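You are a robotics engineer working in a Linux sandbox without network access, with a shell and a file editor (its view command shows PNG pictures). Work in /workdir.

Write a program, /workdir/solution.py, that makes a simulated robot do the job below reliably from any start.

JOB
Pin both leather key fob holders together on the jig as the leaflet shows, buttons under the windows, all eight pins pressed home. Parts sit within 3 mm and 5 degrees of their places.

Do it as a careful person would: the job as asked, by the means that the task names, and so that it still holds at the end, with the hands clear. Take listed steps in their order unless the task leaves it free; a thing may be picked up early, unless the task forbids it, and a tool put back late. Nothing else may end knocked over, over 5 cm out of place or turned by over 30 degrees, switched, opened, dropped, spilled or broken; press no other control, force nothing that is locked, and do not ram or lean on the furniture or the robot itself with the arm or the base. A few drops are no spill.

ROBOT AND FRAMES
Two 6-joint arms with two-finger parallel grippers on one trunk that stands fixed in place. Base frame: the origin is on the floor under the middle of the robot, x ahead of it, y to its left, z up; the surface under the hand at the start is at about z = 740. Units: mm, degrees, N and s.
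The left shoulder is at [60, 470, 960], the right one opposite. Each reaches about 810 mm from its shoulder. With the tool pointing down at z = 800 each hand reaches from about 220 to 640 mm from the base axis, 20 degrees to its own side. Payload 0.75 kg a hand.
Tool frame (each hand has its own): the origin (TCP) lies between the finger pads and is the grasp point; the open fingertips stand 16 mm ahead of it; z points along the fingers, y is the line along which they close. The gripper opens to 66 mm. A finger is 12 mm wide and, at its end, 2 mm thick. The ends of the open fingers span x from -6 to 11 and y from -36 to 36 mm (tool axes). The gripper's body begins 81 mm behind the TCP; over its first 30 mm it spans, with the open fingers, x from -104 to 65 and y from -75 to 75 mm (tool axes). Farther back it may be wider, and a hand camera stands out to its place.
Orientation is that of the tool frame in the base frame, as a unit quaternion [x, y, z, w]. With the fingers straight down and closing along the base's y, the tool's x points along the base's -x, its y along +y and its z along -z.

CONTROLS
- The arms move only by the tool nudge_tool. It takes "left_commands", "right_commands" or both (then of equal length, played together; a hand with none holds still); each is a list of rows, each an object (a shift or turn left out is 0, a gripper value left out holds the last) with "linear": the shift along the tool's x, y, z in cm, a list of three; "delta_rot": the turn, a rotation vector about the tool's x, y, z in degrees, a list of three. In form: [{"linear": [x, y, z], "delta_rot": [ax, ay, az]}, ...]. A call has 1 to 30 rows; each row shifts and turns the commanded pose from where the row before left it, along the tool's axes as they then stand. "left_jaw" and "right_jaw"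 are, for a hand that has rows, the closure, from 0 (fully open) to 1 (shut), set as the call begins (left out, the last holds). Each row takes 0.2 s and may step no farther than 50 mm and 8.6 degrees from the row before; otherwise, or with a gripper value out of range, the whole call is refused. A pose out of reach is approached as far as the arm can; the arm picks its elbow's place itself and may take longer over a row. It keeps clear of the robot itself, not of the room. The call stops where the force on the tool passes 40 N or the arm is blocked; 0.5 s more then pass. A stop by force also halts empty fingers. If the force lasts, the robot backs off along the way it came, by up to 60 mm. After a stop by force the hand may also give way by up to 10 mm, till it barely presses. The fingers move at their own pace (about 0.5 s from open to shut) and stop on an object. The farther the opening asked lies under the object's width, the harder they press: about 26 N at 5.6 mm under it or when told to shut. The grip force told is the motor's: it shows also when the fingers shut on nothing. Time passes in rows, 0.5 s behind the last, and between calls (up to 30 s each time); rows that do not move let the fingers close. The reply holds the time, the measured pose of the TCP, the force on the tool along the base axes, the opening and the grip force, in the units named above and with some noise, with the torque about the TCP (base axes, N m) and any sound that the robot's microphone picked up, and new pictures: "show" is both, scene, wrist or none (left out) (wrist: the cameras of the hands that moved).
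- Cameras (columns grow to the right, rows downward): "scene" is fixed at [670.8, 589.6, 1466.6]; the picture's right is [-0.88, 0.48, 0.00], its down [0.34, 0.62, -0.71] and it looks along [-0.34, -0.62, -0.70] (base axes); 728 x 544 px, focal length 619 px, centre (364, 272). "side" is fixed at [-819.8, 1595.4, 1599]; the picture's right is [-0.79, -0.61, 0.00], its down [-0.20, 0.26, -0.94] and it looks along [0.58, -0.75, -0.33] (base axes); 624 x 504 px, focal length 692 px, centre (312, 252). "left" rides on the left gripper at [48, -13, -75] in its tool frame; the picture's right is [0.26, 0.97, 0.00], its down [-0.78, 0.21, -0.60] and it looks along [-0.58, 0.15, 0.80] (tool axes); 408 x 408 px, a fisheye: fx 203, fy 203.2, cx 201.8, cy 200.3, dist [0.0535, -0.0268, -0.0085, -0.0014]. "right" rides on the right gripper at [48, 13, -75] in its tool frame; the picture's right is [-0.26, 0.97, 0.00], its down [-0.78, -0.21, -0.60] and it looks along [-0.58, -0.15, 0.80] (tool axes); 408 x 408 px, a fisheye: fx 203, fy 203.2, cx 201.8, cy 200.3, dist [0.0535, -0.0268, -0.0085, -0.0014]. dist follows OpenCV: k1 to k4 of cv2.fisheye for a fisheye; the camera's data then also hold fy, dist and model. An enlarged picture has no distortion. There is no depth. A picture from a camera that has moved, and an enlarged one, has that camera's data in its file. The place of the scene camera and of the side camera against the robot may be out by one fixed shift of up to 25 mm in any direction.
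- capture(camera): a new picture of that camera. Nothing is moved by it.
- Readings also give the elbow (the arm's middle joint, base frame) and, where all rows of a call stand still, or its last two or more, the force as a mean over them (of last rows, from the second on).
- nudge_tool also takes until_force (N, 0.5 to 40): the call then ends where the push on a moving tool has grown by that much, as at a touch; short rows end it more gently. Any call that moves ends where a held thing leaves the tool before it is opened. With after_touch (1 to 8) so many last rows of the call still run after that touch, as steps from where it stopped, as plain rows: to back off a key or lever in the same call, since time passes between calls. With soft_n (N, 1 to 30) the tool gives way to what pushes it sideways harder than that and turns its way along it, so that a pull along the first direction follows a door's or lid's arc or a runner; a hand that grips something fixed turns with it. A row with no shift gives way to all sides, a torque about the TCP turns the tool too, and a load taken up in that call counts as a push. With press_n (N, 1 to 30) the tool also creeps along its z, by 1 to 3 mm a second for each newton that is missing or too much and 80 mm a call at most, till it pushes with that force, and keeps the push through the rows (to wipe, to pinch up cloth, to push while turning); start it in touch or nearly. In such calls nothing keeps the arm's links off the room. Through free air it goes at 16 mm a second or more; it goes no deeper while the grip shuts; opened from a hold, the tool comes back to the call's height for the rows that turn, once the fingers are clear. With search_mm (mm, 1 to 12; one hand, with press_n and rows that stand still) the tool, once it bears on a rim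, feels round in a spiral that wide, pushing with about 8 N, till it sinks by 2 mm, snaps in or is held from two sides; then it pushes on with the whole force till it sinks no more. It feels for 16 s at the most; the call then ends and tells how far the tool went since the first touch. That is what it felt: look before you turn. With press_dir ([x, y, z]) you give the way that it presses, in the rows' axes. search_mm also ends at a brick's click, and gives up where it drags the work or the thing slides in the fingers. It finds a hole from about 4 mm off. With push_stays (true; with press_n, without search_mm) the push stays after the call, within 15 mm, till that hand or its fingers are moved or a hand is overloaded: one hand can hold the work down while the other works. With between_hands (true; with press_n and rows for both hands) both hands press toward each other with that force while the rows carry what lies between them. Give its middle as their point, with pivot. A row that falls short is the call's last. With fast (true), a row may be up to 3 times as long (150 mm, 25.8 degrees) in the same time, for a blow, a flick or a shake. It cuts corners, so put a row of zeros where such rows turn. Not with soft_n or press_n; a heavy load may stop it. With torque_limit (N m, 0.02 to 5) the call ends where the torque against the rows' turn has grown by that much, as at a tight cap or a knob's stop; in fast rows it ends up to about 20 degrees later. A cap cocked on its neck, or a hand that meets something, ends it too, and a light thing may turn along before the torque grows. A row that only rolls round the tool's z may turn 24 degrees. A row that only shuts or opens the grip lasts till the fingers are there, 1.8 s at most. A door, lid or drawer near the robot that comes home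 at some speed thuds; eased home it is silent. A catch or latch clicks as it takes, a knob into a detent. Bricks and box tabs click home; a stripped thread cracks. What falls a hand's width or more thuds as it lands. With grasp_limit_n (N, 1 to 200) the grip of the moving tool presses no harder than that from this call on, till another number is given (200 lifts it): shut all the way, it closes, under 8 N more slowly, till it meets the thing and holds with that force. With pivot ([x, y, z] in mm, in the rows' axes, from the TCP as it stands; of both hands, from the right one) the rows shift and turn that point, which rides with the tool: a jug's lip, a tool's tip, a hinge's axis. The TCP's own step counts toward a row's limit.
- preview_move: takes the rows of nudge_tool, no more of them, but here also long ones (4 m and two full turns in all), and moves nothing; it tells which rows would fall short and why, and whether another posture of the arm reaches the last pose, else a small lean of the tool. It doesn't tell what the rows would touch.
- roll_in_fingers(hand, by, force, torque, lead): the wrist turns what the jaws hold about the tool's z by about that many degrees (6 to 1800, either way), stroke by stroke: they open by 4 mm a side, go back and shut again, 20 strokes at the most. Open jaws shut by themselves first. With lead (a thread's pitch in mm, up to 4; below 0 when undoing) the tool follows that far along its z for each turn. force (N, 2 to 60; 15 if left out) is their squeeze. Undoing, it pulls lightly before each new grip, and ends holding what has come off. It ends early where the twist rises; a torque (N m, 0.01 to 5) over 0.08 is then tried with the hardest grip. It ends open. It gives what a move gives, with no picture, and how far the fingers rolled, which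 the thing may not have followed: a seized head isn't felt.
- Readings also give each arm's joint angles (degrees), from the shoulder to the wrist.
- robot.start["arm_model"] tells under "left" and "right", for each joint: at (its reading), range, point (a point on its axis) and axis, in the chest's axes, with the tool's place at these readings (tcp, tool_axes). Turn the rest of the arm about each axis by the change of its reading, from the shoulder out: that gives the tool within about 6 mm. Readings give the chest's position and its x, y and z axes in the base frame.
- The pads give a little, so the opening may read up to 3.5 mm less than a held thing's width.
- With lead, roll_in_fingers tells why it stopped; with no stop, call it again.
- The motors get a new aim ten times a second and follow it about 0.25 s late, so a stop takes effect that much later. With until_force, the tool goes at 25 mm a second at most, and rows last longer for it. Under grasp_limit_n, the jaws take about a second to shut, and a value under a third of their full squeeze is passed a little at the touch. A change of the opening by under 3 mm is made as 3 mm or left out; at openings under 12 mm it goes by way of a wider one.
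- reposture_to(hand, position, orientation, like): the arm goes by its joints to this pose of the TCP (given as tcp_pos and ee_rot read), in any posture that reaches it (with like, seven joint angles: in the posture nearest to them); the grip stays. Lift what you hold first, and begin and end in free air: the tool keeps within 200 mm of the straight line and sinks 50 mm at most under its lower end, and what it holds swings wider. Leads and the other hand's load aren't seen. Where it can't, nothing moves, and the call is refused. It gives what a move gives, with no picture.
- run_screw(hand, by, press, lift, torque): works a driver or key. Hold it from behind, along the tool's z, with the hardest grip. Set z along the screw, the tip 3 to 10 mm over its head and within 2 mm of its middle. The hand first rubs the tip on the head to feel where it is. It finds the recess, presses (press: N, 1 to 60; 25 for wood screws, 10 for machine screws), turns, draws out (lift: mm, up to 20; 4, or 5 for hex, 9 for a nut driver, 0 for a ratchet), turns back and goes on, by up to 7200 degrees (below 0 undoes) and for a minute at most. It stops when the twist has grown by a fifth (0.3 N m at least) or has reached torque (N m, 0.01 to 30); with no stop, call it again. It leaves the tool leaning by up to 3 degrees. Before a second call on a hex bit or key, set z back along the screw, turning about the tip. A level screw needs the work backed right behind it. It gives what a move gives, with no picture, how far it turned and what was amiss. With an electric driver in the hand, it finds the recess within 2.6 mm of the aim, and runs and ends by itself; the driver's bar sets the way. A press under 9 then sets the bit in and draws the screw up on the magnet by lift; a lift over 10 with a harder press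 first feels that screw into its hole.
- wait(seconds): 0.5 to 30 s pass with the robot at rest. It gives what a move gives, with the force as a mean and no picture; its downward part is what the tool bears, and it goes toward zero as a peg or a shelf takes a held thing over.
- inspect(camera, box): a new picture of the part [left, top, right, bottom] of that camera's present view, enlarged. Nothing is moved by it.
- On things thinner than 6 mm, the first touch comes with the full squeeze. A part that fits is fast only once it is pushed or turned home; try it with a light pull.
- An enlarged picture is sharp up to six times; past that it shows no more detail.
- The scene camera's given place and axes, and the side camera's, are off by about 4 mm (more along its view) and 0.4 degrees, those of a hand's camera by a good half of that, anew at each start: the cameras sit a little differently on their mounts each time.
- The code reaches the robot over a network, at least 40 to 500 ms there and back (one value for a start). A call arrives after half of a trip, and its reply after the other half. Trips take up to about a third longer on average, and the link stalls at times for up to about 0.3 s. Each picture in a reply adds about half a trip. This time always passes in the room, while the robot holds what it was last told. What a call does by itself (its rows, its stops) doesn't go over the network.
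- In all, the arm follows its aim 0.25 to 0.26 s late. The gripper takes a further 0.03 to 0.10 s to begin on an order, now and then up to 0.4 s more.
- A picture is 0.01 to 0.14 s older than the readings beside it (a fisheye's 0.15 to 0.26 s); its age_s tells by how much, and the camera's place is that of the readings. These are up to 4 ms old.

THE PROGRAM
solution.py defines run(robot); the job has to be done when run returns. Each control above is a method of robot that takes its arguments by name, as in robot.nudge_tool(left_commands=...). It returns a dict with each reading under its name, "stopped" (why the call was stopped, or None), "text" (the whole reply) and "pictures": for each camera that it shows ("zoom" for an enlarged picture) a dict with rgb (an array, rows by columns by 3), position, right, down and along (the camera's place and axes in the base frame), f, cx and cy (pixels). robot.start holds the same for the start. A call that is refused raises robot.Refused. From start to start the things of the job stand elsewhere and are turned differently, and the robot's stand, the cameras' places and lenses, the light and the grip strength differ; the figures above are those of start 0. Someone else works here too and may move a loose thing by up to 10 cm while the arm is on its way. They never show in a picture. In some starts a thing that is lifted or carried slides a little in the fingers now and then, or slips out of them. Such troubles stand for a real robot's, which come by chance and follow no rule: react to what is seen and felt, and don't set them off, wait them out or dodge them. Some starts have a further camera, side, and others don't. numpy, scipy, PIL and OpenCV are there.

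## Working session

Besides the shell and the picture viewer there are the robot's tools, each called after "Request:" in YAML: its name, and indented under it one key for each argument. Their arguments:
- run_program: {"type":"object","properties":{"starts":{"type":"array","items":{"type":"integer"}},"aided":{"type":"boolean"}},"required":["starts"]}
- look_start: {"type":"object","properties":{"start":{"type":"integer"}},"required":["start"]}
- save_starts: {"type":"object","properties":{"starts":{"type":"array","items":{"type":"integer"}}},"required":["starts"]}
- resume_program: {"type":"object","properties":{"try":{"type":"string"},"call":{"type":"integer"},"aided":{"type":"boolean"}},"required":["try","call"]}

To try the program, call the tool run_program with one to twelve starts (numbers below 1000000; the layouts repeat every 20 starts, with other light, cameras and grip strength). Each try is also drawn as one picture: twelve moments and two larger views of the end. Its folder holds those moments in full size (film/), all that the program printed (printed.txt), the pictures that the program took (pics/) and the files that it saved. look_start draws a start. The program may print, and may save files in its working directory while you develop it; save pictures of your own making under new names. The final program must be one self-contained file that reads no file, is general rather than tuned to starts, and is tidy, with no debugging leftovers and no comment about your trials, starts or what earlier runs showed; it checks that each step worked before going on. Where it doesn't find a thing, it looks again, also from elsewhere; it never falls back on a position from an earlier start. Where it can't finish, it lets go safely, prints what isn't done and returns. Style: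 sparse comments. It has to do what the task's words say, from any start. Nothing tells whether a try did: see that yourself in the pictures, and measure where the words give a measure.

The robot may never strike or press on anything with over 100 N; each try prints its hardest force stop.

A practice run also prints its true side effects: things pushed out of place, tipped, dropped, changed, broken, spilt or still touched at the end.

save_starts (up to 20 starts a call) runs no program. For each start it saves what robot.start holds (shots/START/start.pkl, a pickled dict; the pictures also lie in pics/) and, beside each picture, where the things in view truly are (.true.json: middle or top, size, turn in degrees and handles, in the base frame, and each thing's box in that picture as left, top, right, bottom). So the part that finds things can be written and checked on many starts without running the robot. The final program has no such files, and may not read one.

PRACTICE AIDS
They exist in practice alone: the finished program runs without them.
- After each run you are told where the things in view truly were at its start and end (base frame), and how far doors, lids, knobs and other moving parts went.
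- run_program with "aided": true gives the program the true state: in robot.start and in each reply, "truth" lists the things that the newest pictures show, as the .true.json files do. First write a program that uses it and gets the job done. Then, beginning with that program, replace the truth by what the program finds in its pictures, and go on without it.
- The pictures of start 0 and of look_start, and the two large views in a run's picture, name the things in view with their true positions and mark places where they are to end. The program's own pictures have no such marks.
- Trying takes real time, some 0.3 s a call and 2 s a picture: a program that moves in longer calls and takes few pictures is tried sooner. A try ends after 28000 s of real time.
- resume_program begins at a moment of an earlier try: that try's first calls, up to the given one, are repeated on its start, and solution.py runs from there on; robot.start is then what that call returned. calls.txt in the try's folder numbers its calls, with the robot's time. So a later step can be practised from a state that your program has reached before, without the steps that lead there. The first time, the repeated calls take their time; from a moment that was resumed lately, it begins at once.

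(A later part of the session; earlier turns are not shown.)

```bash
cd /workdir && cat src/f_plan.py
```

```text
# ---------------------------------------------------------------- choosing grasps and ways

# A pinch: its middle (x, y), the fingers' turn, how far they may go along, the width, the opening, their lowest
# corner's height and a cost. The spare ones only serve to get a part out of a tight place.
PINCHES = {"plain shell": [(0, 0, 0, 24, 58, 66, -0.7, 0)], "welt": [(-4, 0, 0, 24, 58, 66, 0.6, 0)],
           "window shell": [(0, 0, 0, 12, 41.5, 50, 3.9, 0)],
           "remote": [(0, 0, 0, 14, 35, 49, -1.5, 0), (0, 0, 90, 6, 58, 66, -1.5, 3)]}
WALLS = [(0, 23.6, 0, 16, 10.8, 22), (0, -23.6, 0, 16, 10.8, 22), (36.85, 0, 90, 6, 14.3, 25)]
SPARE_PINCHES = {"plain shell": [(*wall, -0.7, 6) for wall in WALLS + [(-36.85, *WALLS[2][1:])]],
                 "welt": [(*wall, 0.8, 6) for wall in WALLS], "window shell": [(0, 0, 0, 24, 58, 66, 0.3, 4)],
                 "remote": [(*pinch[:6], 1, pinch[7] + 8) for pinch in PINCHES["remote"]]}
STOP_COST, DEAD_END_COST = 12, 40


def grid(*ranges):
    return [a.ravel().astype(float) for a in np.meshgrid(*ranges, indexing="ij")]


class Grasps:
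    """Poses of the tool in a thing's own axes, each with the width pinched, the opening and a cost."""

    def __init__(self, tools, width, opening, cost):
        self.tools = tools
        self.width, self.opening, self.cost = (a + np.zeros(tools.shape[:-2]) for a in (width, opening, cost))

    def __getitem__(self, i):
        return Grasps(self.tools[i], self.width[i], self.opening[i], self.cost[i])


def part_grasps(pinches, sways):
    way, tilt, roll, along, sway, wide = grid(range(len(pinches)), range(-65, 66, 5), (0, 180), np.linspace(-1, 1, 5),
                                              sways, (1, 0))
    x, y, yaw, reach, width, opening, low, cost = np.array(pinches)[way.astype(int)].T
    across = hinge(2, yaw) @ hinge(0, sway)
    R = across @ hinge(1, 180 - tilt) @ hinge(2, roll)
    a = np.radians(tilt)
    tip = np.column_stack([along * reach + 2 * np.sin(a), 0 * a, low + 5 * np.abs(np.sin(a))])
    tip = np.einsum("nij,nj->ni", across, tip) + np.column_stack([x, y, 0 * x])
    view = np.abs(tilt + np.where(roll > 0, -25, 25))
    cost = cost + view / 25 + np.abs(along) * (2.5 if len(sways) > 1 else 1.5) + 2 * (1 - wide)
    return Grasps(pose(tip - R @ PAD, R), width, np.where(wide, opening, width + 5), cost)


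def pin_grasps(bends, rolls, level=0.0, width=2 * PIN_RADIUS, depths=(3.2, 2), cost=0):
    """The fingers take the pin at a level along it, and point along the needle or off it by bend."""
    bend, roll, depth, wide = grid(bends, rolls, depths, (1, 0))
    R = hinge(1, 180 - bend) @ hinge(2, roll)
    cost = cost + np.abs(bend - 58) / 15 + 2 * (depths[0] - depth) + 2 * (1 - wide)
    tip = level * UP - np.einsum("nij,nj->ni", R, PAD - np.outer(depth, UP))
    return Grasps(pose(tip, R), width, width + np.where(wide, 10.8, 4.8), cost)


@functools.lru_cache(None)
def grasps_for(kind, last_leg):
    if kind != "pin":
        return part_grasps(PINCHES[kind] + SPARE_PINCHES[kind] * (not last_leg),
                           (-30, -15, 0, 15, 30) if kind == "remote" else [0])
    if last_leg:
        return pin_grasps((35, 45, 52, 60), [180])
    sets = [pin_grasps((35, 45, 52, 60, 68, 76, 90, 105, 120, 135, 150, 165), (0, 180)),
            pin_grasps((45, 60, 75, 90, 105), (0, 180), PIN_COLLAR + 0.5, 7.7, (2.5, 1.5), 4)]
    return Grasps(*(np.concatenate([vars(s)[name] for s in sets]) for name in ("tools", "width", "opening", "cost")))


def touches(rolls):
    """The shut fingertips from all sides, with their lowest point on the origin."""
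    heading, tilt, roll = grid(range(0, 360, 15), range(0, 61, 10), rolls)
    R = tool_axes(heading, tilt, roll)
    lowest = PAD - np.sign(R[:, 2].round(3)) * [5, 1.5, 0]
    return Grasps(pose(-np.einsum("nij,nj->ni", R, lowest), R), 0, 0, np.abs(tilt - 12) / 15 + np.abs(roll - 180) / 90)


def variants(body, place):
    """All the poses that come to the same for this thing."""
    if body.kind != "pin":
        return place[None]
    return alike(body, place, pose(R=LYING)) @ pose(R=hinge(2, np.arange(0.0, 360, 10)))


def strain(arm, T):
    """A cost for tool poses that rises near the arm's limits, and near poses at which something went wrong."""
    cost, down = np.full(T.shape[:-2], np.inf), T[..., 2, 2] < -0.15
    room = np.minimum(*(arm.chain.room(arm.calibration.joints_for(shifted(T[down], h * UP))) for h in (0, 40)))
    cost[down] = np.where(room > 5, (np.maximum(24 - room, 0) / 8) ** 2, np.inf)
    for snag in arm.snags:
        near = np.linalg.norm(T[..., :3, 3] - snag[:3, 3], axis=-1) < 30
        cost += 2.5 * near * (np.sum(T[..., :3, :3] * snag[:3, :3], axis=(-1, -2)) > 2.7)
    return cost + 12 * np.abs(T[..., 2, 1])


def cheapest(arm, terrain, T, opening, cost=0.0, slack=0.2):
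    """For each row of tool poses, the cost and the number of the best that is in reach and clear."""
    cost, opening, rows = cost + strain(arm, T), np.broadcast_to(opening, T.shape[:2]), np.arange(len(T))
    checked = np.isinf(cost)
    while True:
        best = cost.argmin(1)
        i = np.flatnonzero(~checked[rows, best])
        if not len(i):
            return cost[rows, best], best
        j = best[i]
        clear, wider = (terrain.clearance(arm, T[i, j], opening[i, j], k) for k in (0, 2))
        cost[i, j] += np.where(clear > -slack, (wider < clear - 2) + 3 * np.maximum(-clear, 0), np.inf)
        checked[i, j] = True


def free_places(bench, terrain, body):
    """Poses in which the thing can lie on the board or on its rest, each with a cost for what is near."""
    x, y, yaw = grid((-135, -105, -75, -45, 0, 45, 80), range(-320, 321, 40), range(0, 360, 30))
    R = LYING if body.kind == "pin" else np.eye(3)
    rind = rind_of(body.shape)
    places = pose(np.column_stack([x, y, 0 * x + BOARD_Z - (rind @ R[2]).min()]), hinge(2, yaw) @ R)
    places = bench.board.pose @ np.concatenate([places, np.reshape(bench.rests.get(body, []), (-1, 4, 4))])
    points = rind[::1 + len(rind) // 250] @ np.swapaxes(places[:, :3, :3], 1, 2) + places[:, None, :3, 3]
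    floor = places[:, 2, 3] + (rind @ R[2]).min()
    touching, close, near = (terrain.under(points, level).max(1) > floor + 1 for level in (2, 4, 6))
    free = ~touching & (terrain.under(points).min(1) > BOARD_Z - 1)
    return places[free], (10 * close + 6 * near)[free]


def askew(body):
    """How a leaning part can be put down on one edge, against how it will then lie."""
    R = turn(min(lean_of(body.pose), 25) * unit(np.cross(body.pose[2, :3], UP)))
    rind = rind_of(body.shape)
    return pose((rind[:, 2].min() - (rind @ R[2]).min()) * UP, R)


class Leg:
    """One carry of a thing: from source to place, which is its goal or else a stop on the way."""

    def __init__(self, cost, arm, body, grasp, source, place, last):
        self.cost, self.arm, self.body, self.grasp = cost, arm, body, grasp
        self.source, self.place, self.last = source, place, last


class Planner:
    """Finds the next leg that brings one of some like things to a goal."""

    def __init__(self, bench, bodies, goal):
        self.bench, self.bodies, like = bench, bodies, bodies[0]
        self.goals, self.last_grasps = variants(like, goal), grasps_for(like.kind, True)
        self.here = bench.terrain()
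        self.there = bench.terrain(like if len(bodies) == 1 else None, [Body(like.kind, like.shape, goal)])
        self.around = {body: bench.terrain(body) if body.kind == "pin" else self.here for body in bodies}

    def reach(self, arm, terrain, places, grasps, extra=0.0, slack=0.2):
        return cheapest(arm, terrain, places @ grasps.tools[:, None], grasps.opening[:, None], extra, slack)

    def finishes(self):
        return {arm: self.reach(arm, self.there, self.goals, self.last_grasps) for arm in self.bench.arms}

    def stops(self):
        """Free places on the board, each with the cost of going on from there."""
        later, body = self.bench.terrain(None, self.bench.stacks()), self.bodies[0]
        places, crowding = free_places(self.bench, later, body)
        onward = np.full(len(places), DEAD_END_COST, float)
        for arm, (finish, _) in self.finishes.items():
            cost = finish + self.last_grasps.cost
            good = np.argsort(cost)[:8]
            grasps = self.last_grasps[good]
            onward = np.minimum(onward, cheapest(arm, later, places[:, None] @ grasps.tools, grasps.opening, cost[good])[0])
        cost = STOP_COST + onward + crowding + np.linalg.norm(places[:, :2, 3] - self.bench.jig.at[:2], axis=1) / 200
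        if body.kind == "pin" or lean_of(body.pose) < 10:
            return places, cost
        return np.concatenate([places, places @ askew(body)]), np.r_[cost, cost + 6]

    def leg(self, arm, body, grasps, last, slack):
        sources, start = variants(body, body.pose), 0.0
        if arm.held is not body:
            start, source = self.reach(arm, self.around[body], sources, grasps, 0.0, slack)
        cost = grasps.cost + start
        good = np.argsort(cost)[:min(np.isfinite(cost).sum(), 10000 if last else 60)]
        places, extra = (self.goals, 0.0) if last or not len(good) else self.stops
        if not len(good) or not len(places):
            return None
        end, place = self.reach(arm, self.there if last else self.here, places, grasps[good], extra, slack)
        k = np.argmin(cost[good] + end)
        source = None if arm.held is body else sources[source[good[k]]]
        return Leg(cost[good[k]] + end[k], arm, body, grasps[good[k]], source, places[place[k]], last)

    def best(self, choices, slacks, may_finish):
        for slack in slacks:
            legs = []
            for last in (True, False)[not may_finish:]:
                if last or not any(leg.cost < STOP_COST + 3 for leg in legs):
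                    legs += filter(None, (self.leg(arm, body, grasps, last, slack) for arm, body, grasps in choices(last)))
            if any(np.isfinite(leg.cost) for leg in legs):
                return min(legs, key=lambda leg: leg.cost)
        return None

    def fetch(self, may_finish):
        return self.best(lambda last: [(arm, body, grasps_for(body.kind, last))
                                       for arm in self.bench.arms for body in self.bodies], (0.2, 0.8), may_finish)

    def go_on(self, arm, opening, may_finish):
        """The leg for what the hand holds, as it holds it."""
        grasps = Grasps(inv(arm.hold)[None], arm.gap, opening, 0)
        return self.best(lambda last: [(arm, arm.held, grasps)], (1.5, 4, 10), may_finish)


def boxed_in(bench, pin):
    """Whether a pin lies so near the jig that the stacks would be in the way of picking it up."""
    x, y, _ = apply(inv(bench.jig.pose), pin.at)
    if abs(x + 10) > 125 or abs(y) > 160:
        return False
    later, grasps = bench.terrain(pin, bench.stacks()), grasps_for("pin", True)
    tools = variants(pin, pin.pose) @ grasps.tools[:, None]
    cost = min(cheapest(arm, later, tools, grasps.opening[:, None])[0].min() for arm in bench.arms)
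    return cost > 10 or later.under(apply(pin.pose, rind_of(pin.shape)), 3).max() > NEST_Z - 1


def way_out(bench, arm):
    """The shortest level shift that brings the held thing out from under the welts and their rings."""
    body, T = arm.held, arm.pose
    roofs = [b for b in bench.loose if b.kind == "welt" and b is not body]
    roof, floor = Terrain(roofs), Terrain([b for b in bench.bodies() if b not in roofs])
    rind = apply(T @ arm.hold, rind_of(body.shape))
    ways = hinge(2, np.arange(0.0, 360, 30))[:, :, 0]
    for shift in [np.zeros(3)] + [length * way for length in (8, 16, 24, 32, 44) for way in ways]:
        if (roof.under(rind + shift, 3) < rind[:, 2] + 4).all():
            if not shift.any() or floor.clearance(arm, shifted(T, shift + 4 * UP)[None], arm.gap, 0, apply(inv(T), rind))[0] > 0:
                return shift
    return np.zeros(3)


def best_touch(bench, terrain, points, rolls, along=None):
    """The cost, the arm and the pose about the origin for shut fingertips that can touch all these points.

    Where along is given, the long side of their ends should lie that way.
    """
    tips, found = touches(rolls), []
    for arm in bench.arms:
        cost = tips.cost + sum(cheapest(arm, terrain, shifted(tips.tools, p)[:, None], 0)[0] for p in points)
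        if along is not None:
            cost += 12 * (1 - (tips.tools[:, :3, 0] @ along) ** 2)
        found.append((cost.min(), arm, tips.tools[cost.argmin()]))
    return min(found, key=lambda f: f[0])


def rolling_way(body):
    """The level direction in which a lying pin rolls; None for anything else."""
    return unit(np.cross(body.pose[:3, 2], UP)) if body.kind == "pin" and abs(body.pose[2, 2]) < 0.7 else None


def plan_drag(bench, body, earlier):
    """How a fingertip on a hemmed-in thing can roll or draw it into the open: cost, arm, tool, start and shift."""
    terrain, rind, across = bench.terrain(body), apply(body.pose, rind_of(body.shape)), rolling_way(body)
    knob = apply(body.pose, [-10 * (body.kind == "remote"), 0, 0])
    if across is None:
        top = rind[np.argmax(rind[:, 2] - 0.15 * np.linalg.norm(rind[:, :2] - knob[:2], axis=1))]
        shifts = 28 * hinge(2, np.arange(0.0, 360, 30))[:, :, 0]
    else:
        top, shifts = knob + PIN_RADIUS * UP, [k * s for k in (1, -1) for s in (8 * across, 24 * np.cross(across, UP))]
    options, floor = [], rind[:, 2].min()
    for shift in shifts:
        way = unit(shift)
        blocked = max((terrain.under(rind + k * shift) - rind[:, 2]).max() for k in (0.3, 0.5, 0.8))
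        near = [terrain.under(knob + k * way, level) - floor for k in (14, 25) for level in (4, 5, 6, 7)]
        far = min(math.dist((knob + 25 * way)[:2], arm.chain.shoulder[:2]) for arm in bench.arms) - 600
        tried = sum(math.dist(at, body.at) < 5 and way @ unit(went) > 0.8 for at, went in earlier)
        worth = 4 * np.clip(blocked - 1, 0, 8) + np.minimum(np.abs(near), 25).mean() + (max(far, 0) / 20) ** 2
        options.append((worth + 8 * tried + way[0] / 2, shift))
    found = []
    for worth, shift in sorted(options, key=lambda o: o[0])[:4]:
        ends = (-0.5, 1.5) if np.linalg.norm(shift) < 10 else (0, 1)
        cost, arm, tool = best_touch(bench, terrain, [top + k * shift for k in ends], (0, 90, 180, 270), across)
        found.append((cost + worth, arm, tool, top, shift))
    return min(found, key=lambda f: f[0])


def travel(bench, arm, q, **options):
    """Goes to these joint angles, lifting the arm at its shoulder wherever the way is not clear."""
    load = apply(arm.hold, rind_of(arm.held.shape)) if arm.held else ()
    steps = np.array([arm.q] + arm.line(arm.q, q, 20))
    ends = arm.calibration.true_pose(steps)
    reach = np.linalg.norm(ends[:, :2, 3] - arm.chain.shoulder[:2], axis=1)
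    clear = bench.terrain().clearance(arm, ends, 66 if not arm.held else arm.gap, 3, load)
    lift = np.degrees(np.maximum((20 if arm.held else 30) - clear, 0) / reach)
    lift = np.maximum.reduce([lift, np.r_[lift[1:], 0], np.r_[0, lift[:-1]]])
    steps[:, 1] -= lift
    path = list(steps[int(lift[0] == 0):]) + [q] * bool(lift[-1])
    if arm.follow(path, **options):
        raise Trouble(f"the {arm.side} arm was stopped on its way")
```

```bash
cd /workdir && sed -n 1,260p src/g_job.py
```

```text
# ---------------------------------------------------------------- the job

# For each part: how high over its place it is lined up, and how far aside it may be let go and may lie.
FITS = {"plain shell": (7, 1.4, 1.6), "remote": (8, 1.1, 3.5), "welt": (11, 0.8, 1.3), "window shell": (9, 1.1, 2.0)}
HOVER = 14
TIP = np.array([0, 0, PIN_TIP])
CORNERS = [(x, y, 0) for x, y in HOLES]
SNAP = 4.5  # the last of a pin's way, which takes a firm push
FEED = PIN_COLLAR - PIN_TIP - SNAP
LOOKOUTS = [(-100, 190), (-100, 0), (110, 0), (110, 190), (110, 360), (-100, 380), (0, 100), (-190, 300), (0, 480)]


class Job:
    def __init__(self, robot):
        self.robot, self.bench = robot, Bench(robot)
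        self.active, self.leg, self.setbacks = None, None, 0
        self.laid, self.pinned, self.pressed = set(), {}, set()
        self.tries = {(side, x, y): 0 for x, y in HOLES for side in (1, -1)}
        self.lost_at, self.doubted, self.drags = None, None, []

    # ---- looking about

    def park(self, arm):
        q = arm.chain.inverse(pose([340, arm.sign * 470, 1010], tool_axes(0, 10, -90 * arm.sign)))
        travel(self.bench, arm, q)

    def use(self, arm):
        """One arm works at a time; the other waits at its side."""
        if self.active not in (None, arm):
            self.park(self.active)
        self.active = arm

    def hover(self, arm, x, y, height=1000):
        """Puts the camera over a place on the board, looking down, as nearly as the arm reaches."""
        self.use(arm)
        eye = apply(self.bench.board.pose, [x, y, height])
        out = eye[:2] - arm.chain.shoulder[:2]
        for short in range(0, 400, 20):
            R = tool_axes(math.degrees(math.atan2(out[1], out[0])) + 35 * arm.sign, 35, 180)
            q = arm.calibration.joints_for(pose(eye - np.r_[short * unit(out), 0] - R @ arm.camera[:3, 3], R))
            if arm.chain.room(q) > 8:
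                break
        travel(self.bench, arm, q, opening=66)

    def survey(self):
        bench = self.bench
        for arm in bench.arms:
            arm.follow([arm.chain.inverse(pose([340, arm.sign * 470, 1040], tool_axes(0, 10, -90 * arm.sign)))], opening=66)
        pictures = [self.robot.start["pictures"][camera] for camera in ("scene", "left", "right")]
        bench.find_kit([View(p) for p in pictures + [self.robot.capture(camera="scene")["pictures"]["scene"]]])
        for arm in bench.arms:
            self.get_bearings(arm)
            for x, y in ((0, 290), (0, 80), (-170, 80), (-170, 290)):
                self.hover(arm, x, arm.sign * y)
                bench.seek_missing(arm, bench.look(arm, insist=False)[0])
        bench.platform.pose = pose(np.mean([arm.calibration.x[18:21] for arm in bench.arms], axis=0))
        self.search()

    def get_bearings(self, arm):
        """Learns where the hand truly is, and how its camera sits."""
        for x, y in ((0, 290), (-40, 200), (20, 120)):
            try:
                self.hover(arm, x, arm.sign * y)
                self.bench.look(arm)
                return self.bench.measure_fingers(arm)
            except Trouble as trouble:
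                print(f"Trying again: {trouble}.")
        raise Trouble(f"the {arm.side} hand can't get its bearings")

    def search(self):
        """Looks for what is missing, round where it was last seen and then all over the bench."""
        bench = self.bench
        places = [(x, k * y, k) for k in (self.active.sign, -self.active.sign) for x, y in LOOKOUTS]
        if self.lost_at is not None:
            x, y, _ = apply(inv(bench.board.pose), self.lost_at)
            places = [(x + dx, y + dy, self.active.sign) for dx, dy in ((-20, 0), (-70, -70), (-70, 70), (60, 0))] + places
        for x, y, sign in places:
            if not bench.missing and len(bench.pins) == 8:
                break
            arm = bench.arms[sign < 0]
            self.hover(arm, x, y, 960)
            bench.seek_missing(arm, bench.look(arm, insist=False)[0])
        self.lost_at = None

    def forget(self, body):
        self.bench.loose.remove(body)
        self.laid.discard(body)
        self.lost_at = body.at

    def note_slip(self, arm):
        """What has slipped out of the hand is looked for, and a stack that it may have hit is checked."""
        self.forget(arm.riders()[-1])
        arm.held = None
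        for part in self.laid:
            if math.dist(part.at[:2], self.lost_at[:2]) < 70 and not self.is_pinned(part.side):
                self.doubted = part.side

    def lose(self, body, why):
        self.forget(body)
        raise Trouble(f"the {body} {why}")

    # ---- steering

    def approach(self, arm, T, height, **options):
        arm.aim = T
        travel(self.bench, arm, arm.calibration.joints_for(shifted(T, height * UP)), **options)

    def line_up(self, arm, T, points, gate, tolerance):
        """Brings points of the tool to gate mm over their places at T, always coming from above."""
        centre = np.mean(points, axis=0)
        for n in range(4):
            aside, above = arm.miss(T, points)
            if aside < tolerance + 0.12 * n and abs(above - gate) < 1.6:
                return
            turned = np.linalg.norm(gap_between(arm.pose, T)[3:] * [0.4, 0.4, 1])
            if above < gate + 1 + aside or turned > tolerance + 0.4:
                way = [shifted(arm.pose, 6 * UP)] if above < gate + 2 else []
                way += [shifted(T, (gate + height) * UP) for height in (21, 12)]
                if arm.follow([arm.calibration.joints_for(M) for M in way]):
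                    raise Trouble(f"the {arm.side} hand met something")
            arm.sink(centre, apply(T, centre) + gate * UP)

    def steer(self, arm, see, gate, tolerance):
        """Lines the hand up till new pictures agree. see() gives its goal, and the points of it that matter."""
        for n in range(5):
            T, points = see()
            aside, above = arm.miss(T, points)
            if aside < tolerance + 0.3 + 0.15 * n and abs(above - gate) < 2.5:
                return T, points
            self.line_up(arm, T, points, gate, tolerance)
        raise Trouble(f"the {arm.side} hand could not be lined up")

    def rise(self, arm, height=25, aside=np.zeros(3)):
        start = arm.pose
        way = [4 * UP, 4 * UP + aside] if aside.any() else []
        way += [aside + h * UP for h in np.linspace(0, height, 4)[1:]]
        arm.follow([arm.calibration.joints_for(shifted(start, shift)) for shift in way])

    def push(self, arm, point, goal, limit):
        """Pushes the point down to goal. Returns how high over it the point got.

        While it is held up, it leans toward the goal and pushes harder, to the force that limit(height) allows.
        """
        force, lean, above = 0.0, np.zeros(3), (apply(arm.pose, point) - goal)[2]
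        for _ in range(30):
            if above < 0.6 or force > limit(above):
                break
            arm.trim(point, goal + lean + max(above - 2.5, -0.8) * UP, 0.9, 0.7, force)
            miss = apply(arm.pose, point) - goal
            before, above = above, miss[2]
            if before - above < 0.9 and above >= 0.6:
                force += max(limit(above) / 6.5, 0.9)
                lean = np.clip(lean - miss * [0.7, 0.7, 0], -3, 3)
            else:
                lean *= 0.3
        for force in np.arange(force - 14, 2, -14).tolist() + [0] * (force > 2):
            arm.trim(point, goal + above * UP, 0.9, 0, force)
        return above

    # ---- picking up and putting down

    def pick(self, leg):
        bench, arm, body, tool, opening = self.bench, leg.arm, leg.body, leg.grasp.tools, leg.grasp.opening
        self.use(arm)
        if body.kind in ("plain shell", "welt") and body.at[2] > NEST_Z:
            tool = shifted(tool, 1.1 * UP)  # what it lies on is as wide
        body.pose, terrain = leg.source, bench.terrain(body)
        gate = np.clip(1 - bench.terrain().clearance(arm, (body.pose @ tool)[None], opening, 4)[0], 5, 22)
        self.approach(arm, body.pose @ tool, gate + HOVER, opening=opening)

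        def see():
            if not bench.spy(arm, body):
                self.lose(body, "is no longer where it was")
            if np.isinf(cheapest(arm, terrain, (body.pose @ tool)[None, None], opening, slack=3)[0][0]):
                arm.aim = None
                raise Trouble(f"the {body} needs another grasp")
            return body.pose @ tool, [PAD + [0, k * opening / 3, 0] for k in (1, -1)]

        tolerance = min(0.25 * (opening - leg.grasp.width), 1.5)
        T, _ = self.steer(arm, see, gate, tolerance)
        arm.sink(PAD, apply(T, PAD) + 0.3 * UP, 0)
        arm.home_in(PAD, apply(T, PAD), min(tolerance, 1.2), 0.7, 0)
        arm.set_jaws(0)
        if abs(arm.gap + 1.5 - leg.grasp.width) > 3:
            arm.set_jaws(opening)
            raise Trouble(f"the fingers missed the {body}")
        arm.held, arm.hold, self.leg, self.setbacks = body, inv(arm.pose) @ body.pose, leg, 0
        arm.hold[1, 3] = inv(tool)[1, 3]
        self.rise(arm, aside=way_out(bench, arm))

    def watch(self, leg, height, points, marks, aim=None):
        """Carries the held thing to a height over its place; returns a function that sees where the hand must go."""
        bench, arm, body = self.bench, leg.arm, leg.body
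        self.approach(arm, leg.place @ inv(arm.hold), height + HOVER)
        terrain, sightings = bench.terrain(), []

        def see():
            views = bench.look(arm, lambda: np.vstack([corners_of(arm.riders()[-1], 4), marks]), insist=leg.last)
            sightings.append(bench.measure_hold(arm, views))
            if arm.gap < 3:
                raise Trouble(f"the {body} has slipped out of the fingers")
            if leg.last and not any(sightings[-2:]):
                raise Trouble(f"the {body} can't be made out in the fingers")
            if aim:
                aim(views)
            elif leg.last:
                bench.sharpen(arm, views, [b for b in bench.bodies() if b.kind != "pin"])
            T = leg.place @ inv(arm.hold)
            if np.isinf(cheapest(arm, terrain, T[None, None], self.leg.grasp.opening, slack=12 - 9 * leg.last)[0][0]):
                raise Trouble(f"the {body} has slid in the fingers")
            return T, apply(arm.hold, points)
        return see

    def release(self, arm):
        arm.riders()
        arm.set_jaws(self.leg.grasp.opening)
        arm.held = None
        self.rise(arm)

    def set_down(self, leg):
        """Puts the held thing on a free place."""
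        arm, body = leg.arm, leg.body
        T, (centre,) = self.watch(leg, 0, [(0, 0, 0)], corners_of(Body(body.kind, body.shape, leg.place), 4))()
        self.line_up(arm, T, [centre], 5, 3)
        arm.sink(centre, apply(T, centre) + 0.6 * UP, 0)
        self.release(arm)
        self.bench.settle(body)

    def drag(self, bodies):
        """Rolls or draws one of these things into the open with the shut fingertips on its top."""
        bench = self.bench
        plans = [(plan_drag(bench, body, self.drags), body) for body in bodies]
        (cost, arm, tool, top, shift), body = min(plans, key=lambda p: p[0][0])
        if np.isinf(cost):
            self.lose(body, "is out of reach")
        self.use(arm)
        self.approach(arm, shifted(tool, top), 20, opening=40)
        start = body.at
        if not bench.spy(arm, body):
            self.lose(body, "is no longer where it was")
        top, start, point, lead = top + body.at - start, body.at, inv(tool)[:3, 3], np.zeros(3)
        if rolling_way(body) is not None and abs(tool[:3, 0] @ rolling_way(body)) > 0.9:
            point[0], lead[0] = PAD[0], 4 * round(tool[:3, 0] @ unit(shift))  # it rolls along the fingertips' ends
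        self.drags.append((start, shift))
        arm.set_jaws(0)
        self.line_up(arm, shifted(tool, top - apply(tool, point + lead)), [point + lead], 3, 1.2)
        for k in (0, 0, 0.33, 0.67, 1):
            touch, goal = point + (1 - 2 * k) * lead, top + k * shift
            arm.trim(touch, goal, 1, 0, 2.5)
            if math.dist(apply(arm.pose, touch)[:2], goal[:2]) > 1.8 + 0.15 * np.linalg.norm(shift):
                break
        self.rise(arm)
        arm.set_jaws(40)
        if not bench.spy(arm, body, 1.4 * shift):
            self.lose(body, "has got away")
        if math.dist(body.at, start) < 2.5:
            raise Trouble(f"the {body} did not budge")
```

```bash
cd /workdir && sed -n 261,500p src/g_job.py; cat /tmp/ed.py; cat dev/hooks.py dev/res.sh dev/e_spare.py
```

```text
    def bring(self, bodies, may_finish=True):
        """Takes one of these like things a step toward its goal; what is already in hand comes first."""
        bench, arm = self.bench, self.active
        if arm.held:
            may_finish = may_finish and arm.held in bodies and self.leg.last and self.setbacks < 5
            leg = Planner(bench, [arm.held], self.goal_of(arm.held)).go_on(arm, self.leg.grasp.opening, may_finish)
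            if leg is None:
                raise Trouble(f"there is no place for the {arm.held}")
        else:
            leg = Planner(bench, bodies, self.goal_of(bodies[0])).fetch(may_finish)
            if leg is None:
                return self.drag(bodies)
            self.pick(leg)
        if not leg.last:
            self.set_down(leg)
        elif leg.body.kind == "pin":
            self.insert(leg, self.next_hole())
        else:
            self.lay(leg)

    # ---- stacking the parts

    def goal_of(self, body):
        if body.kind == "pin":
            return shifted(self.home_of(self.next_hole()), SNAP * UP)
        return self.bench.place_of(body.kind, body.side)

    def lay(self, leg):
        arm, body = leg.arm, leg.body
        gate, tolerance, _ = FITS[body.kind]
        see = self.watch(leg, gate, CORNERS, corners_of(Body(body.kind, body.shape, leg.place), 4))
        T, points = self.steer(arm, see, gate, 1.0)
        centre = np.mean(points, axis=0)
        for n in range(4):
            self.push(arm, centre, apply(T, centre) + 0.7 * UP, lambda left: 2)
            aside, above = arm.miss(T, points)
            if n == 3 or (aside < tolerance + 0.15 * n and above < 2.2):
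                break
            self.line_up(arm, T, points, gate, 1.0)
            if above >= 2.2:
                T, points = self.steer(arm, see, gate, 0.8)
                centre = np.mean(points, axis=0)
        self.release(arm)
        body.pose = shifted(body.pose, (leg.place[2, 3] - body.at[2]) * UP)
        if not self.seated(arm, body):
            raise Trouble(f"the {body} does not sit right")
        self.laid.add(body)

    def seated(self, arm, body):
        """Measures whether a part sits on the jig as it should."""
        bench, before = self.bench, body.pose
        views = bench.look(arm, corners_of(body, 6), body)
        bench.sharpen(arm, views, bench.fixed)
        for shift, angle in ((1.5, 2), (5, 8)):
            if sure(fit_body(views, body, bench.bodies(arm), spread_of(shift, angle), 4), 0.6, 100):
                break
            body.pose = before
        else:
            self.lose(body, "is not where it was put")
        off = apply(body.pose, CORNERS) - apply(self.goal_of(body), CORNERS)
        level = off[:, 2].mean() < 1.2 and lean_of(body.pose) < 3.5 if body.kind == "remote" else off[:, 2].max() < 2
        return level and np.hypot(off[:, 0], off[:, 1]).max() < FITS[body.kind][2]

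    def check_stack(self, side):
        """Clears a nest of stray parts, and takes parts off its stack till the top one sits right."""
        bench, arm = self.bench, self.bench.arms[side < 0]
        if bench.missing and not self.active.held:
            return self.search()
        nest = bench.place_of("plain shell", side)[:3, 3]
        stack = [body for body in bench.parts.values() if math.dist(body.at, nest) < 55]
        for body in sorted(stack, key=lambda b: (b in self.laid, -LAYERS[b.kind]))[:1]:
            if body not in self.laid or self.active.held:
                return self.bring([body], False)
            self.hover(arm, -40, side * NEST_Y, 930)
            if not self.seated(arm, body):
                return self.laid.remove(body)
        self.doubted = None

    # ---- pinning

    def is_pinned(self, side):
        return any(hole[0] == side for hole in self.pinned)

    def next_hole(self):
        return min(self.tries, key=lambda hole: (hole in self.pinned, self.tries[hole] // 6))

    def home_of(self, hole):
        side, x, y = hole
        return self.bench.place_of("window shell", side) @ pose([x, y, FLANGE - PIN_COLLAR])

    def insert(self, leg, hole):
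        """Feeds the held pin into its hole with a light push, and lets go once it is through the leather."""
        bench, arm, pin, home, side = self.bench, leg.arm, leg.body, self.home_of(hole), hole[0]
        shell, n = bench.parts["window shell", side], self.tries[hole]
        unpinned = not self.is_pinned(side)
        self.tries[hole] += 1

        def mouth_of(kind):
            return np.r_[apply(bench.parts[kind, side].pose, [*hole[1:], 0])[:2], home[2, 3] + PIN_COLLAR]

        def aim(views):
            bench.sharpen(arm, views, bench.fixed)
            seen = bench.track(arm, views, shell)
            if unpinned and (not seen or math.dist(mouth_of("window shell")[:2], home[:2, 3]) > 5):
                self.doubted = side if self.setbacks else None
                raise Trouble(f"the {shell} is not where it was laid")
            leg.place = pose([*mouth_of("window shell")[:2], leg.place[2, 3]], leg.place[:3, :3])

        see = self.watch(leg, FEED + 3.5, [TIP], mouth_of("window shell") + box((-16, 16), (-16, 16), [0]), aim)
        _, (tip,) = self.steer(arm, see, FEED + 3.5, 0.7)
        plain, welt, window = map(mouth_of, ("plain shell", "welt", "window shell"))
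        if self.push(arm, tip, window - 1.6 * UP, lambda left: 2) > 1.2:
            raise Trouble("the pin missed its hole")
        middle = 0.3 * plain + 0.7 * welt + np.clip(0.4 * (window - welt), -0.4, 0.4)
        middle += 0.7 * (n > 1) * rot_z(137 * n)[:, 0]
        if math.dist(middle, window) > 1:
            arm.trim(tip, middle - 1.8 * UP, 0.9, 0.7, 0)
        above = self.push(arm, tip, middle - FEED * UP, lambda left: 5.5 if left > 10.5 else 10.5 if left > 4.5 else 7.5)
        if above > 4.5:
            self.doubted = side if unpinned and n % 4 == 3 else None
            raise Trouble(f"the pin was held up {FEED - above:.0f} mm into its hole")
        self.release(arm)
        pin.pose = alike(pin, shifted(home, (SNAP + max(above, 0)) * UP), pin.pose)
        views = bench.look(arm, corners_of(pin, 10), pin)
        result = fit_body(views, pin, bench.bodies(arm), spread_of([0.5, 0.5, 3], [2, 2, 0.01]), 4, middle)
        if not sure(result, 0.42, 25) or math.dist(apply(pin.pose, TIP)[:2], home[:2, 3]) > 2.8:
            self.lose(pin, "does not stand in its hole")
        self.pinned[hole] = pin

    def press(self, hole):
        """Presses a pin home with the shut fingertips."""
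        bench, pin, home = self.bench, self.pinned[hole], self.home_of(hole)
        end = apply(home, PIN_TOP * UP)
        top = end + (pin.at - home[:3, 3])[2] * UP
        _, arm, tool = best_touch(bench, bench.terrain(pin), [end], [180])
        self.use(arm)
        point = inv(tool)[:3, 3]
        self.approach(arm, shifted(tool, top), HOVER, opening=0)
        bench.look(arm)
        self.line_up(arm, shifted(tool, top), [point], 2, 1.1)
        arm.sounds.clear()
        above = self.push(arm, point, end - 3 * UP, lambda left: 17 if "snap" in arm.sounds and left < 5 else 36) - 3
        self.rise(arm)
        if above > 1.8:
            pin.pose = shifted(home, above * UP)
            raise Trouble(f"a pin stands {above:.0f} mm proud")
        pin.pose = home
        if above < -2.2 and "snap" not in arm.sounds:
            self.lose(self.pinned.pop(hole), "is not in its hole")
        self.pressed.add(hole)

    # ---- the leaflet's steps

    def attempt(self, step, *what):
        """Takes a step; after one that went wrong, gets clear and notes whether the hand has lost its load."""
        try:
            if self.lost_at is not None and not self.active.held:
                return self.search()
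            step(*what)
        except (Trouble, ValueError, self.robot.Refused) as trouble:
            print(f"Trying again: {trouble}.")
            arm, self.setbacks = self.active, self.setbacks + 1
            arm.snags += [] if arm.aim is None else [arm.aim]
            arm.note(self.robot.wait(seconds=0.5))
            if arm.held and arm.gap < 3:
                self.note_slip(arm)
            self.rise(arm, 20)
        self.active.aim = None

    def advance(self):
        bench = self.bench
        due = [bench.parts[kind, side] for kind in LAYERS for side in (1, -1) if bench.parts[kind, side] not in self.laid]
        if self.doubted:
            return self.check_stack(self.doubted)
        if not due and len(self.pinned) == 8:
            return self.press(min(self.pinned.keys() - self.pressed))
        at_hand = [body for body in due[:1] or bench.pins if body in bench.loose and body not in self.pinned.values()]
        if at_hand or self.active.held:
            self.bring(at_hand)
        else:
            self.search()

    @property
    def progress(self):
        return len(self.laid) + len(self.pinned) + len(self.pressed)

    def work(self):
        self.survey()
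        for _ in range(8):
            pins = [pin for pin in self.bench.pins if boxed_in(self.bench, pin)]
            if not pins and self.lost_at is None:
                break
            self.attempt(self.bring, pins, False)
        best = idle = 0
        while len(self.pressed) < 8 and idle < 30:
            self.attempt(self.advance)
            best, idle = max(best, self.progress), 0 if self.progress > best else idle + 1

    def finish(self):
        """Puts down whatever is still held, presses the pins that stand, and takes the hands away."""
        arm = self.active
        if arm is None:
            return
        for _ in range(3):
            if arm.held:
                self.attempt(self.bring, [], False)
        if arm.held:
            self.release(arm)
        self.lost_at = None
        for hole in sorted(self.pinned.keys() - self.pressed):
            self.attempt(self.press, hole)
        self.park(self.active)

    def report(self):
        undone = [f"the {body} is not on the jig" for body in self.bench.parts.values() if body not in self.laid]
        undone += [f"{8 - len(self.pressed)} of the eight pins are not pressed home"] * (len(self.pressed) < 8)
        print("Not done: " + "; ".join(undone) + "." if undone else "Both holders are pinned, all eight pins home.")


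def run(robot):
    job = Job(robot)
    for stage in (job.work, job.finish):
        try:
            stage()
        except (Trouble, ValueError, robot.Refused) as trouble:
            print(f"Giving up: {trouble}.")
    job.report()
def sub(f,a,b,n=1):
    s=open(f).read(); assert s.count(a)>=1,(f,a); assert n!=1 or s.count(a)==1,(f,a,s.count(a)); open(f,'w').write(s.replace(a,b))
def between(f,a,b,new):
    s=open(f).read(); i=s.index(a); j=s.index(b,i); open(f,'w').write(s[:i]+new+s[j:])
A,B,C,D,E,F,G=['/workdir/src/'+n+'.py' for n in ('a_geom','b_model','c_vision','d_arm','e_bench','f_plan','g_job')]


# ==== dev hooks
import pickle, time, traceback, functools
np.set_printoptions(precision=2,suppress=True,linewidth=220)
_out=open('dbg.txt','w'); _n=[0]; JOB=[None]; _calls=[0]; _t=[0]; _pic=[None]; _last=[None]
def P(*a): print('[%d]'%_calls[0],*[round(float(x),2) if isinstance(x,(float,np.floating)) else x for x in a],file=_out,flush=True)
def overlay(v,bodies,scene,spacing=3):
    e=Edges(v,bodies,scene,3,spacing); im=v.rgb.astype(np.uint8).copy()
    if len(e):
        ok=((e.peaks>0.25)&(np.abs(e.places)<1.5)).any(1)
        for p,o in zip(e.uv,ok): cv2.circle(im,(int(round((p[0]-.5)*16)),int(round((p[1]-.5)*16))),11,(0,255,255) if o else (255,0,0),-1,cv2.LINE_AA,4)
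    return im
def save(tag,v,bodies,scene):
    _n[0]+=1; f='o%03d_%s.jpg'%(_n[0],tag); cv2.imwrite(f,overlay(v,bodies,scene+[b for b in bodies if b not in scene])[...,::-1]); return f
def rel(b):
    M=inv(JOB[0].bench.board.pose)@b.pose
    if b.kind=='pin': return '%s at %s head %.0f pitch %.1f'%(b,M[:3,3].round(1),np.degrees(np.arctan2(-M[1,2],-M[0,2])),np.degrees(np.arcsin(-np.clip(M[2,2],-1,1))))
    return '%s at %s rot %s'%(b,M[:3,3].round(1),turn_of(M[:3,:3]).round(1))
def describe(T):
    z=T[:3,2]; return 'head %.0f tilt %.0f camz %.1f yz %.1f'%(np.degrees(np.arctan2(z[1],z[0])),np.degrees(np.arccos(-z[2])),T[2,0],T[2,1])
def sh(): return '%.2f/%d'%(_last[0].share,_last[0].count)
def hook(cls,name):
    def deco(f):
        old=getattr(cls,name); setattr(cls,name,lambda *a,**k:f(old,*a,**k)); return f
    return deco
_fit=fit
def fit(*a,**k):
    _last[0]=_fit(*a,**k); return _last[0]
_known=[]
def truth_log(tr):
    tr=tr['things'] if isinstance(tr,dict) else tr
    held=[a.pose@a.hold for a in JOB[0].bench.arms if a.held] if JOB[0] else []
    for t in tr:
        c=np.array(t.get('centre',t.get('top',[0,0,0])),float); y=t.get('yaw',0) or 0; ti=t.get('tilt',0) or 0
        if any(n==t['name'] and np.abs(c-k).max()<1.5 and (abs((y-ky+180)%360-180)<1.5 or ('pin' in n and (ti<30 or ti>150))) and abs(ti-kt)<2.5 for n,k,ky,kt in _known): continue
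        if any(np.linalg.norm(M[:3,3]-c)<22 for M in held) and c[2]>800: continue
        _known.append((t['name'],c,y,ti))
        if _calls[0]>0: P('      truth',t['name'],c,'yaw',y,'tilt',ti)
class Spy:
    def __init__(s,r):
        s.r=r; s.start=r.start; s.Refused=r.Refused; s.truth=r.start.get('truth')
        if s.truth: truth_log(s.truth)
    def __getattr__(s,n):
        def f(**k):
            r=getattr(s.r,n)(**k); _calls[0]+=1; _t[0]=r.get('t',_t[0])
            if r.get('truth'): s.truth=r['truth']; truth_log(r['truth'])
            extra=[l for l in r['text'].split('\n') if not l.startswith(('left','right','chest','t:','stops so far')) and n in ('nudge_tool','wait')]
            if extra or r.get('stopped'): P('  !!',r.get('stopped'),extra)
            return r
        return f
@hook(Bench,'register')
def _(old,self,arm,views,marks,*a):
    T=arm.pose; r=old(self,arm,views,marks,*a); g=gap_between(T,arm.pose)
    P('    reg' if r else '    REGFAIL',arm.side,g,sh(),save('reg',views[0],marks,self.bodies(arm)) if not r or np.abs(g[:3]).max()>2.5 else ''); return r
@hook(Bench,'picture')
def _(old,self,arm,around=None):
    _pic[0]=old(self,arm,around); return _pic[0]
@hook(Bench,'measure_fingers')
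def _(old,self,arm):
    c=arm.camera
    try: old(self,arm)
    finally: P('fingers',gap_between(c,arm.camera),sh(),save('fing',_pic[0],arm.fingers,self.bodies(arm)))
@hook(Bench,'confirm')
def _(old,self,arm,body,place,wide):
    ok=old(self,arm,body,place,wide); sc=self.bodies(arm)
    r=fit_body([_pic[0]],body,sc,spread_of(.001,.001),1) if ok else Fit()
    P(' confirm',ok,rel(body) if ok else '%s %s'%(body,place[:3,3]-self.board.at),'%.2f/%d'%(r.share,r.count),save('conf',_pic[0],[body] if ok else [self.board],sc)); return ok
@hook(Bench,'measure_hold')
def _(old,self,arm,views):
    h=arm.hold; r=old(self,arm,views)
    P('    hold' if r else '    HOLDFAIL',gap_between(h,arm.hold),sh(),'gap',arm.gap,save('hold',views[-1],[arm.held]+self.fixed,self.bodies(arm)) if not r or arm.held.kind!='pin' or not JOB[0].leg.last else ''); return r
@hook(Bench,'sharpen')
def _(old,self,arm,views,marks):
    T=arm.pose; old(self,arm,views,marks); P('    sharp',gap_between(T,arm.pose),sh())
@hook(Bench,'refit')
def _(old,self,arm,views,body,*a):
    r=old(self,arm,views,body,*a); _fits.append('%.2f/%d'%(r[0].share,r[0].count)); return r
_fits=[]
@hook(Bench,'spy')
def _(old,self,arm,body,*a):
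    M=body.pose; del _fits[:]; r=old(self,arm,body,*a)
    P('    spy' if r else '    SPYFAIL',gap_between(M,body.pose),_fits,save('spy',_pic[0],[body]+arm.fingers,self.bodies(arm))); return r
@hook(Bench,'track')
def _(old,self,arm,views,body):
    M=body.pose; r=old(self,arm,views,body)
    P('    track' if r else '    TRACKFAIL',gap_between(M,body.pose),'off',gap_between(self.place_of(body.kind,body.side),body.pose),sh(),save('track',views[-1],[arm.held,body]+self.fixed,self.bodies(arm))); return r
@hook(Arm,'home_in')
def _(old,self,point,goal,*a,**k):
    m=apply(self.pose,point)-goal; n=_calls[0]; r=old(self,point,goal,*a,**k); P('    home_in',m,'->',apply(self.pose,point)-goal,_calls[0]-n,'calls',r); return r
@hook(Arm,'sink')
def _(old,self,point,goal,*a):
    m=apply(self.pose,point)-goal; n=_calls[0]; _trail[0]=[]
    try: return old(self,point,goal,*a)
    finally: P('    sink',a,m,'->',apply(self.pose,point)-goal,_calls[0]-n,'calls',np.array(_trail[0])-goal[2]); _trail[0]=None
_trail=[None]
@hook(Arm,'trim')
def _(old,self,point,goal,w,o=0,push=None):
    old(self,point,goal,w,o,push)
    if _trail[0] is not None: _trail[0].append(apply(self.pose,point)[2])
    if _pushing[0] is not None: P('      push',push,apply(self.pose,point)-_pushing[0][0],'dF',(force_of(self)-_pushing[0][1]).round())
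    elif push: P('      trim',push,apply(self.pose,point)-goal)
def force_of(a): return np.array(a.reply.get(a.side+'_mean force',a.reply[a.side+'_ft_force']),float)
_pushing=[None]
@hook(Job,'push')
def _(old,self,arm,point,goal,*a):
    _pushing[0]=(goal,force_of(arm))
    try: r=old(self,arm,point,goal,*a)
    finally: _pushing[0]=None
    P('  PUSHED',r); return r
@hook(Job,'steer')
def _(old,self,arm,*a):
    T,pts=old(self,arm,*a); P('   steered',np.array(arm.miss(T,pts)),gap_between(T,arm.pose)[3:]); return T,pts
@hook(Arm,'set_jaws')
def _(old,self,o,**k):
    r=old(self,o,**k); P('    jaws',o,self.gap,self.reply[self.side+'_gripper_force']); return r
@hook(Job,'pick')
def _(old,self,L):
    P('PICK',L.arm.side,rel(L.body),describe(L.source@L.grasp.tools),'w',L.grasp.width,'open',L.grasp.opening,'cost',L.cost,'last',L.last); return old(self,L)
@hook(Job,'set_down')
def _(old,self,L):
    P('STOP',L.body,(L.place[:3,3]-self.bench.board.at).round(),describe(L.place@inv(L.arm.hold))); return old(self,L)
@hook(Job,'lay')
def _(old,self,L):
    P('LAY',L.body,describe(L.place@inv(L.arm.hold))); return old(self,L)
@hook(Job,'insert')
def _(old,self,L,hole):
    P('INSERT',hole,self.tries[hole],describe(L.place@inv(L.arm.hold))); _pic[0]=None
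    try: old(self,L,hole)
    finally:
        if not L.arm.held: P('RESULT pin',L.body.at-self.home_of(hole)[:3,3],'lean',lean_of(L.body.pose),sh(),save('pin',_pic[0],[L.body],self.bench.bodies(L.arm)))
@hook(Job,'seated')
def _(old,self,arm,body):
    try: return old(self,arm,body)
    finally: P('RESULT',body,gap_between(self.bench.place_of(body.kind,body.side),body.pose),sh(),save('result',_pic[0],[body,self.bench.jig],self.bench.bodies(arm)))
@hook(Job,'press')
def _(old,self,hole):
    P('PRESS',hole); old(self,hole)
@hook(Job,'drag')
def _(old,self,bodies):
    P('DRAG',[rel(b) for b in bodies])
    try: old(self,bodies)
    finally: P('DRAGGED',[rel(b) for b in bodies],self.active.side,describe(self.active.pose))
@hook(Job,'rise')
def _(old,self,arm,*a,**k):
    if np.any(k.get('aside',0)): P('  WAYOUT',k['aside'])
    old(self,arm,*a,**k)
@hook(Job,'hover')
def _(old,self,arm,*a):
    P('  hover',arm.side,np.round(a)); old(self,arm,*a)
@hook(Job,'attempt')
def _(old,self,*a):
    snapshot(self); return old(self,*a)
_print=print
def print(*a,**k):
    if 'file' not in k: P('TROUBLE' if a[0].startswith(('Trying','Giving')) else 'SAYS',*a)
    _print(*a,**k)
_run=run
_Job=Job
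def run(robot):
    global Job
    t=time.process_time()
    if 'STATE' in globals():
        job=restore(robot,STATE); job.survey=lambda:None
    else: job=JOB[0]=_Job(Spy(robot))
    Job=lambda r:job
    try: _run(job.robot)
    except Exception: P('FAILED',traceback.format_exc())
    for a in job.bench.arms: P('friction',a.friction.x)
    P('END cpu',time.process_time()-t,'t',_t[0])
def snapshot(job):
    b=job.bench; ix=b.loose.index
    st=dict(call=_calls[0],fixed=[x.pose for x in b.fixed],leaflet=b.leaflet.pose,platform=b.platform.pose,
      loose=[(x.kind,x.side,x.pose) for x in b.loose],active=b.arms.index(job.active) if job.active else None,
      pinned={h:ix(p) for h,p in job.pinned.items()},laid=[ix(x) for x in job.laid],
      more={k:getattr(job,k) for k in ('pressed','tries','lost_at','doubted','drags','setbacks')},leg=job.leg and (float(job.leg.grasp.opening),job.leg.last),
      arms=[dict(x=a.calibration.x,P=a.calibration.P,camera=a.camera,friction=(a.friction.x,a.friction.P),command=a.command,chain=dict(a.chain.__dict__),
                 lens={k:v for k,v in a.lens.__dict__.items() if k!='rgb'},held=ix(a.held) if a.held else None,hold=a.hold,snags=a.snags,posture=a.calibration.posture) for a in b.arms])
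    pickle.dump(st,open('ck%04d.pkl'%_calls[0],'wb'))
def restore(robot,st):
    spy=Spy(robot); start=dict(robot.start); _calls[0]=st['call']
    dummy=dict(rgb=np.zeros((408,408,3)),f=200,cx=200,cy=200,right=[1,0,0],down=[0,1,0],along=[0,0,1],position=[0,0,0])
    start['pictures']={'left':dummy,'right':dummy}; spy.start=start
    job=JOB[0]=_Job(spy); b=job.bench
    for x,M in zip(b.fixed,st['fixed']): x.pose=M
    b.leaflet.pose,b.platform.pose,b.loose=st['leaflet'],st['platform'],[]
    for k,s,M in st['loose']:
        x=Body('pin',b.pin_shape,M,s) if k=='pin' else b.parts[k,s]; x.pose=M; b.loose.append(x)
    for a,d in zip(b.arms,st['arms']):
        a.chain.__dict__.update(d['chain']); a.lens.__dict__.update(d['lens']); a.note(start); a.snags=d['snags']; a.calibration.posture=d['posture']
        a.calibration.x,a.calibration.P,a.camera,a.hold=d['x'],d['P'],d['camera'],d['hold']; a.take_over()
        if isinstance(d['friction'],tuple): a.command=d['command']; a.friction.x,a.friction.P=d['friction']
        else: a.chain.high=a.chain.high+[0,3,0,0,0,0]
        a.held=None if d['held'] is None else b.loose[d['held']]
    job.active=None if st['active'] is None else b.arms[st['active']]
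    job.pinned={h:b.loose[i] for h,i in st.get('pinned',{}).items()}; job.laid={b.loose[i] for i in st['laid']}; job.__dict__.update(st['more']); job.__dict__.pop('in_vain',0)
    if st['leg']: job.leg=Leg(0,job.active,job.active.held,Grasps(pose(),0,st['leg'][0],0),None,None,st['leg'][1])
    return job
#!/bin/bash
# dev/res.sh RUNDIR CALL script : build solution.py that resumes from a checkpoint
cd /workdir; python - "$1" "$2" > /tmp/_state.py <<'X'
import sys,base64,zlib
print("import base64,zlib\nSTATE=pickle.loads(zlib.decompress(base64.b64decode(%r)))"%base64.b64encode(zlib.compress(open('%s/ck%04d.pkl'%(sys.argv[1],int(sys.argv[2])),'rb').read())))
X
shift; shift; dev/mk.sh dev/hooks.py /tmp/_state.py "$@"
def _work(self):
    b=self.bench; keep=dict(PINCHES); spare=dict(SPARE_PINCHES)
    for key,k in ((('plain shell',1),0),(('plain shell',1),3),(('welt',1),2),(('welt',1),1),(('window shell',1),0)):
        PINCHES[key[0]]=[]; SPARE_PINCHES[key[0]]=[spare[key[0]][k]]
        grasps_for.cache_clear(); last=part_grasps(keep[key[0]],[0]); mine=grasps_for(key[0],False)
        globals()['grasps_for'],old=(lambda kind,l:last if l else mine),grasps_for
        self.attempt(self.bring,[b.parts[key]],False)
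        if self.active.held: self.attempt(self.bring,[b.parts[key]],False)
        globals()['grasps_for']=old; PINCHES.update(keep); SPARE_PINCHES.update(spare); grasps_for.cache_clear()
        P('SPY',b.spy(self.active,b.parts[key]),rel(b.parts[key]))
    self.attempt(self.advance)
Job.work=_work
```

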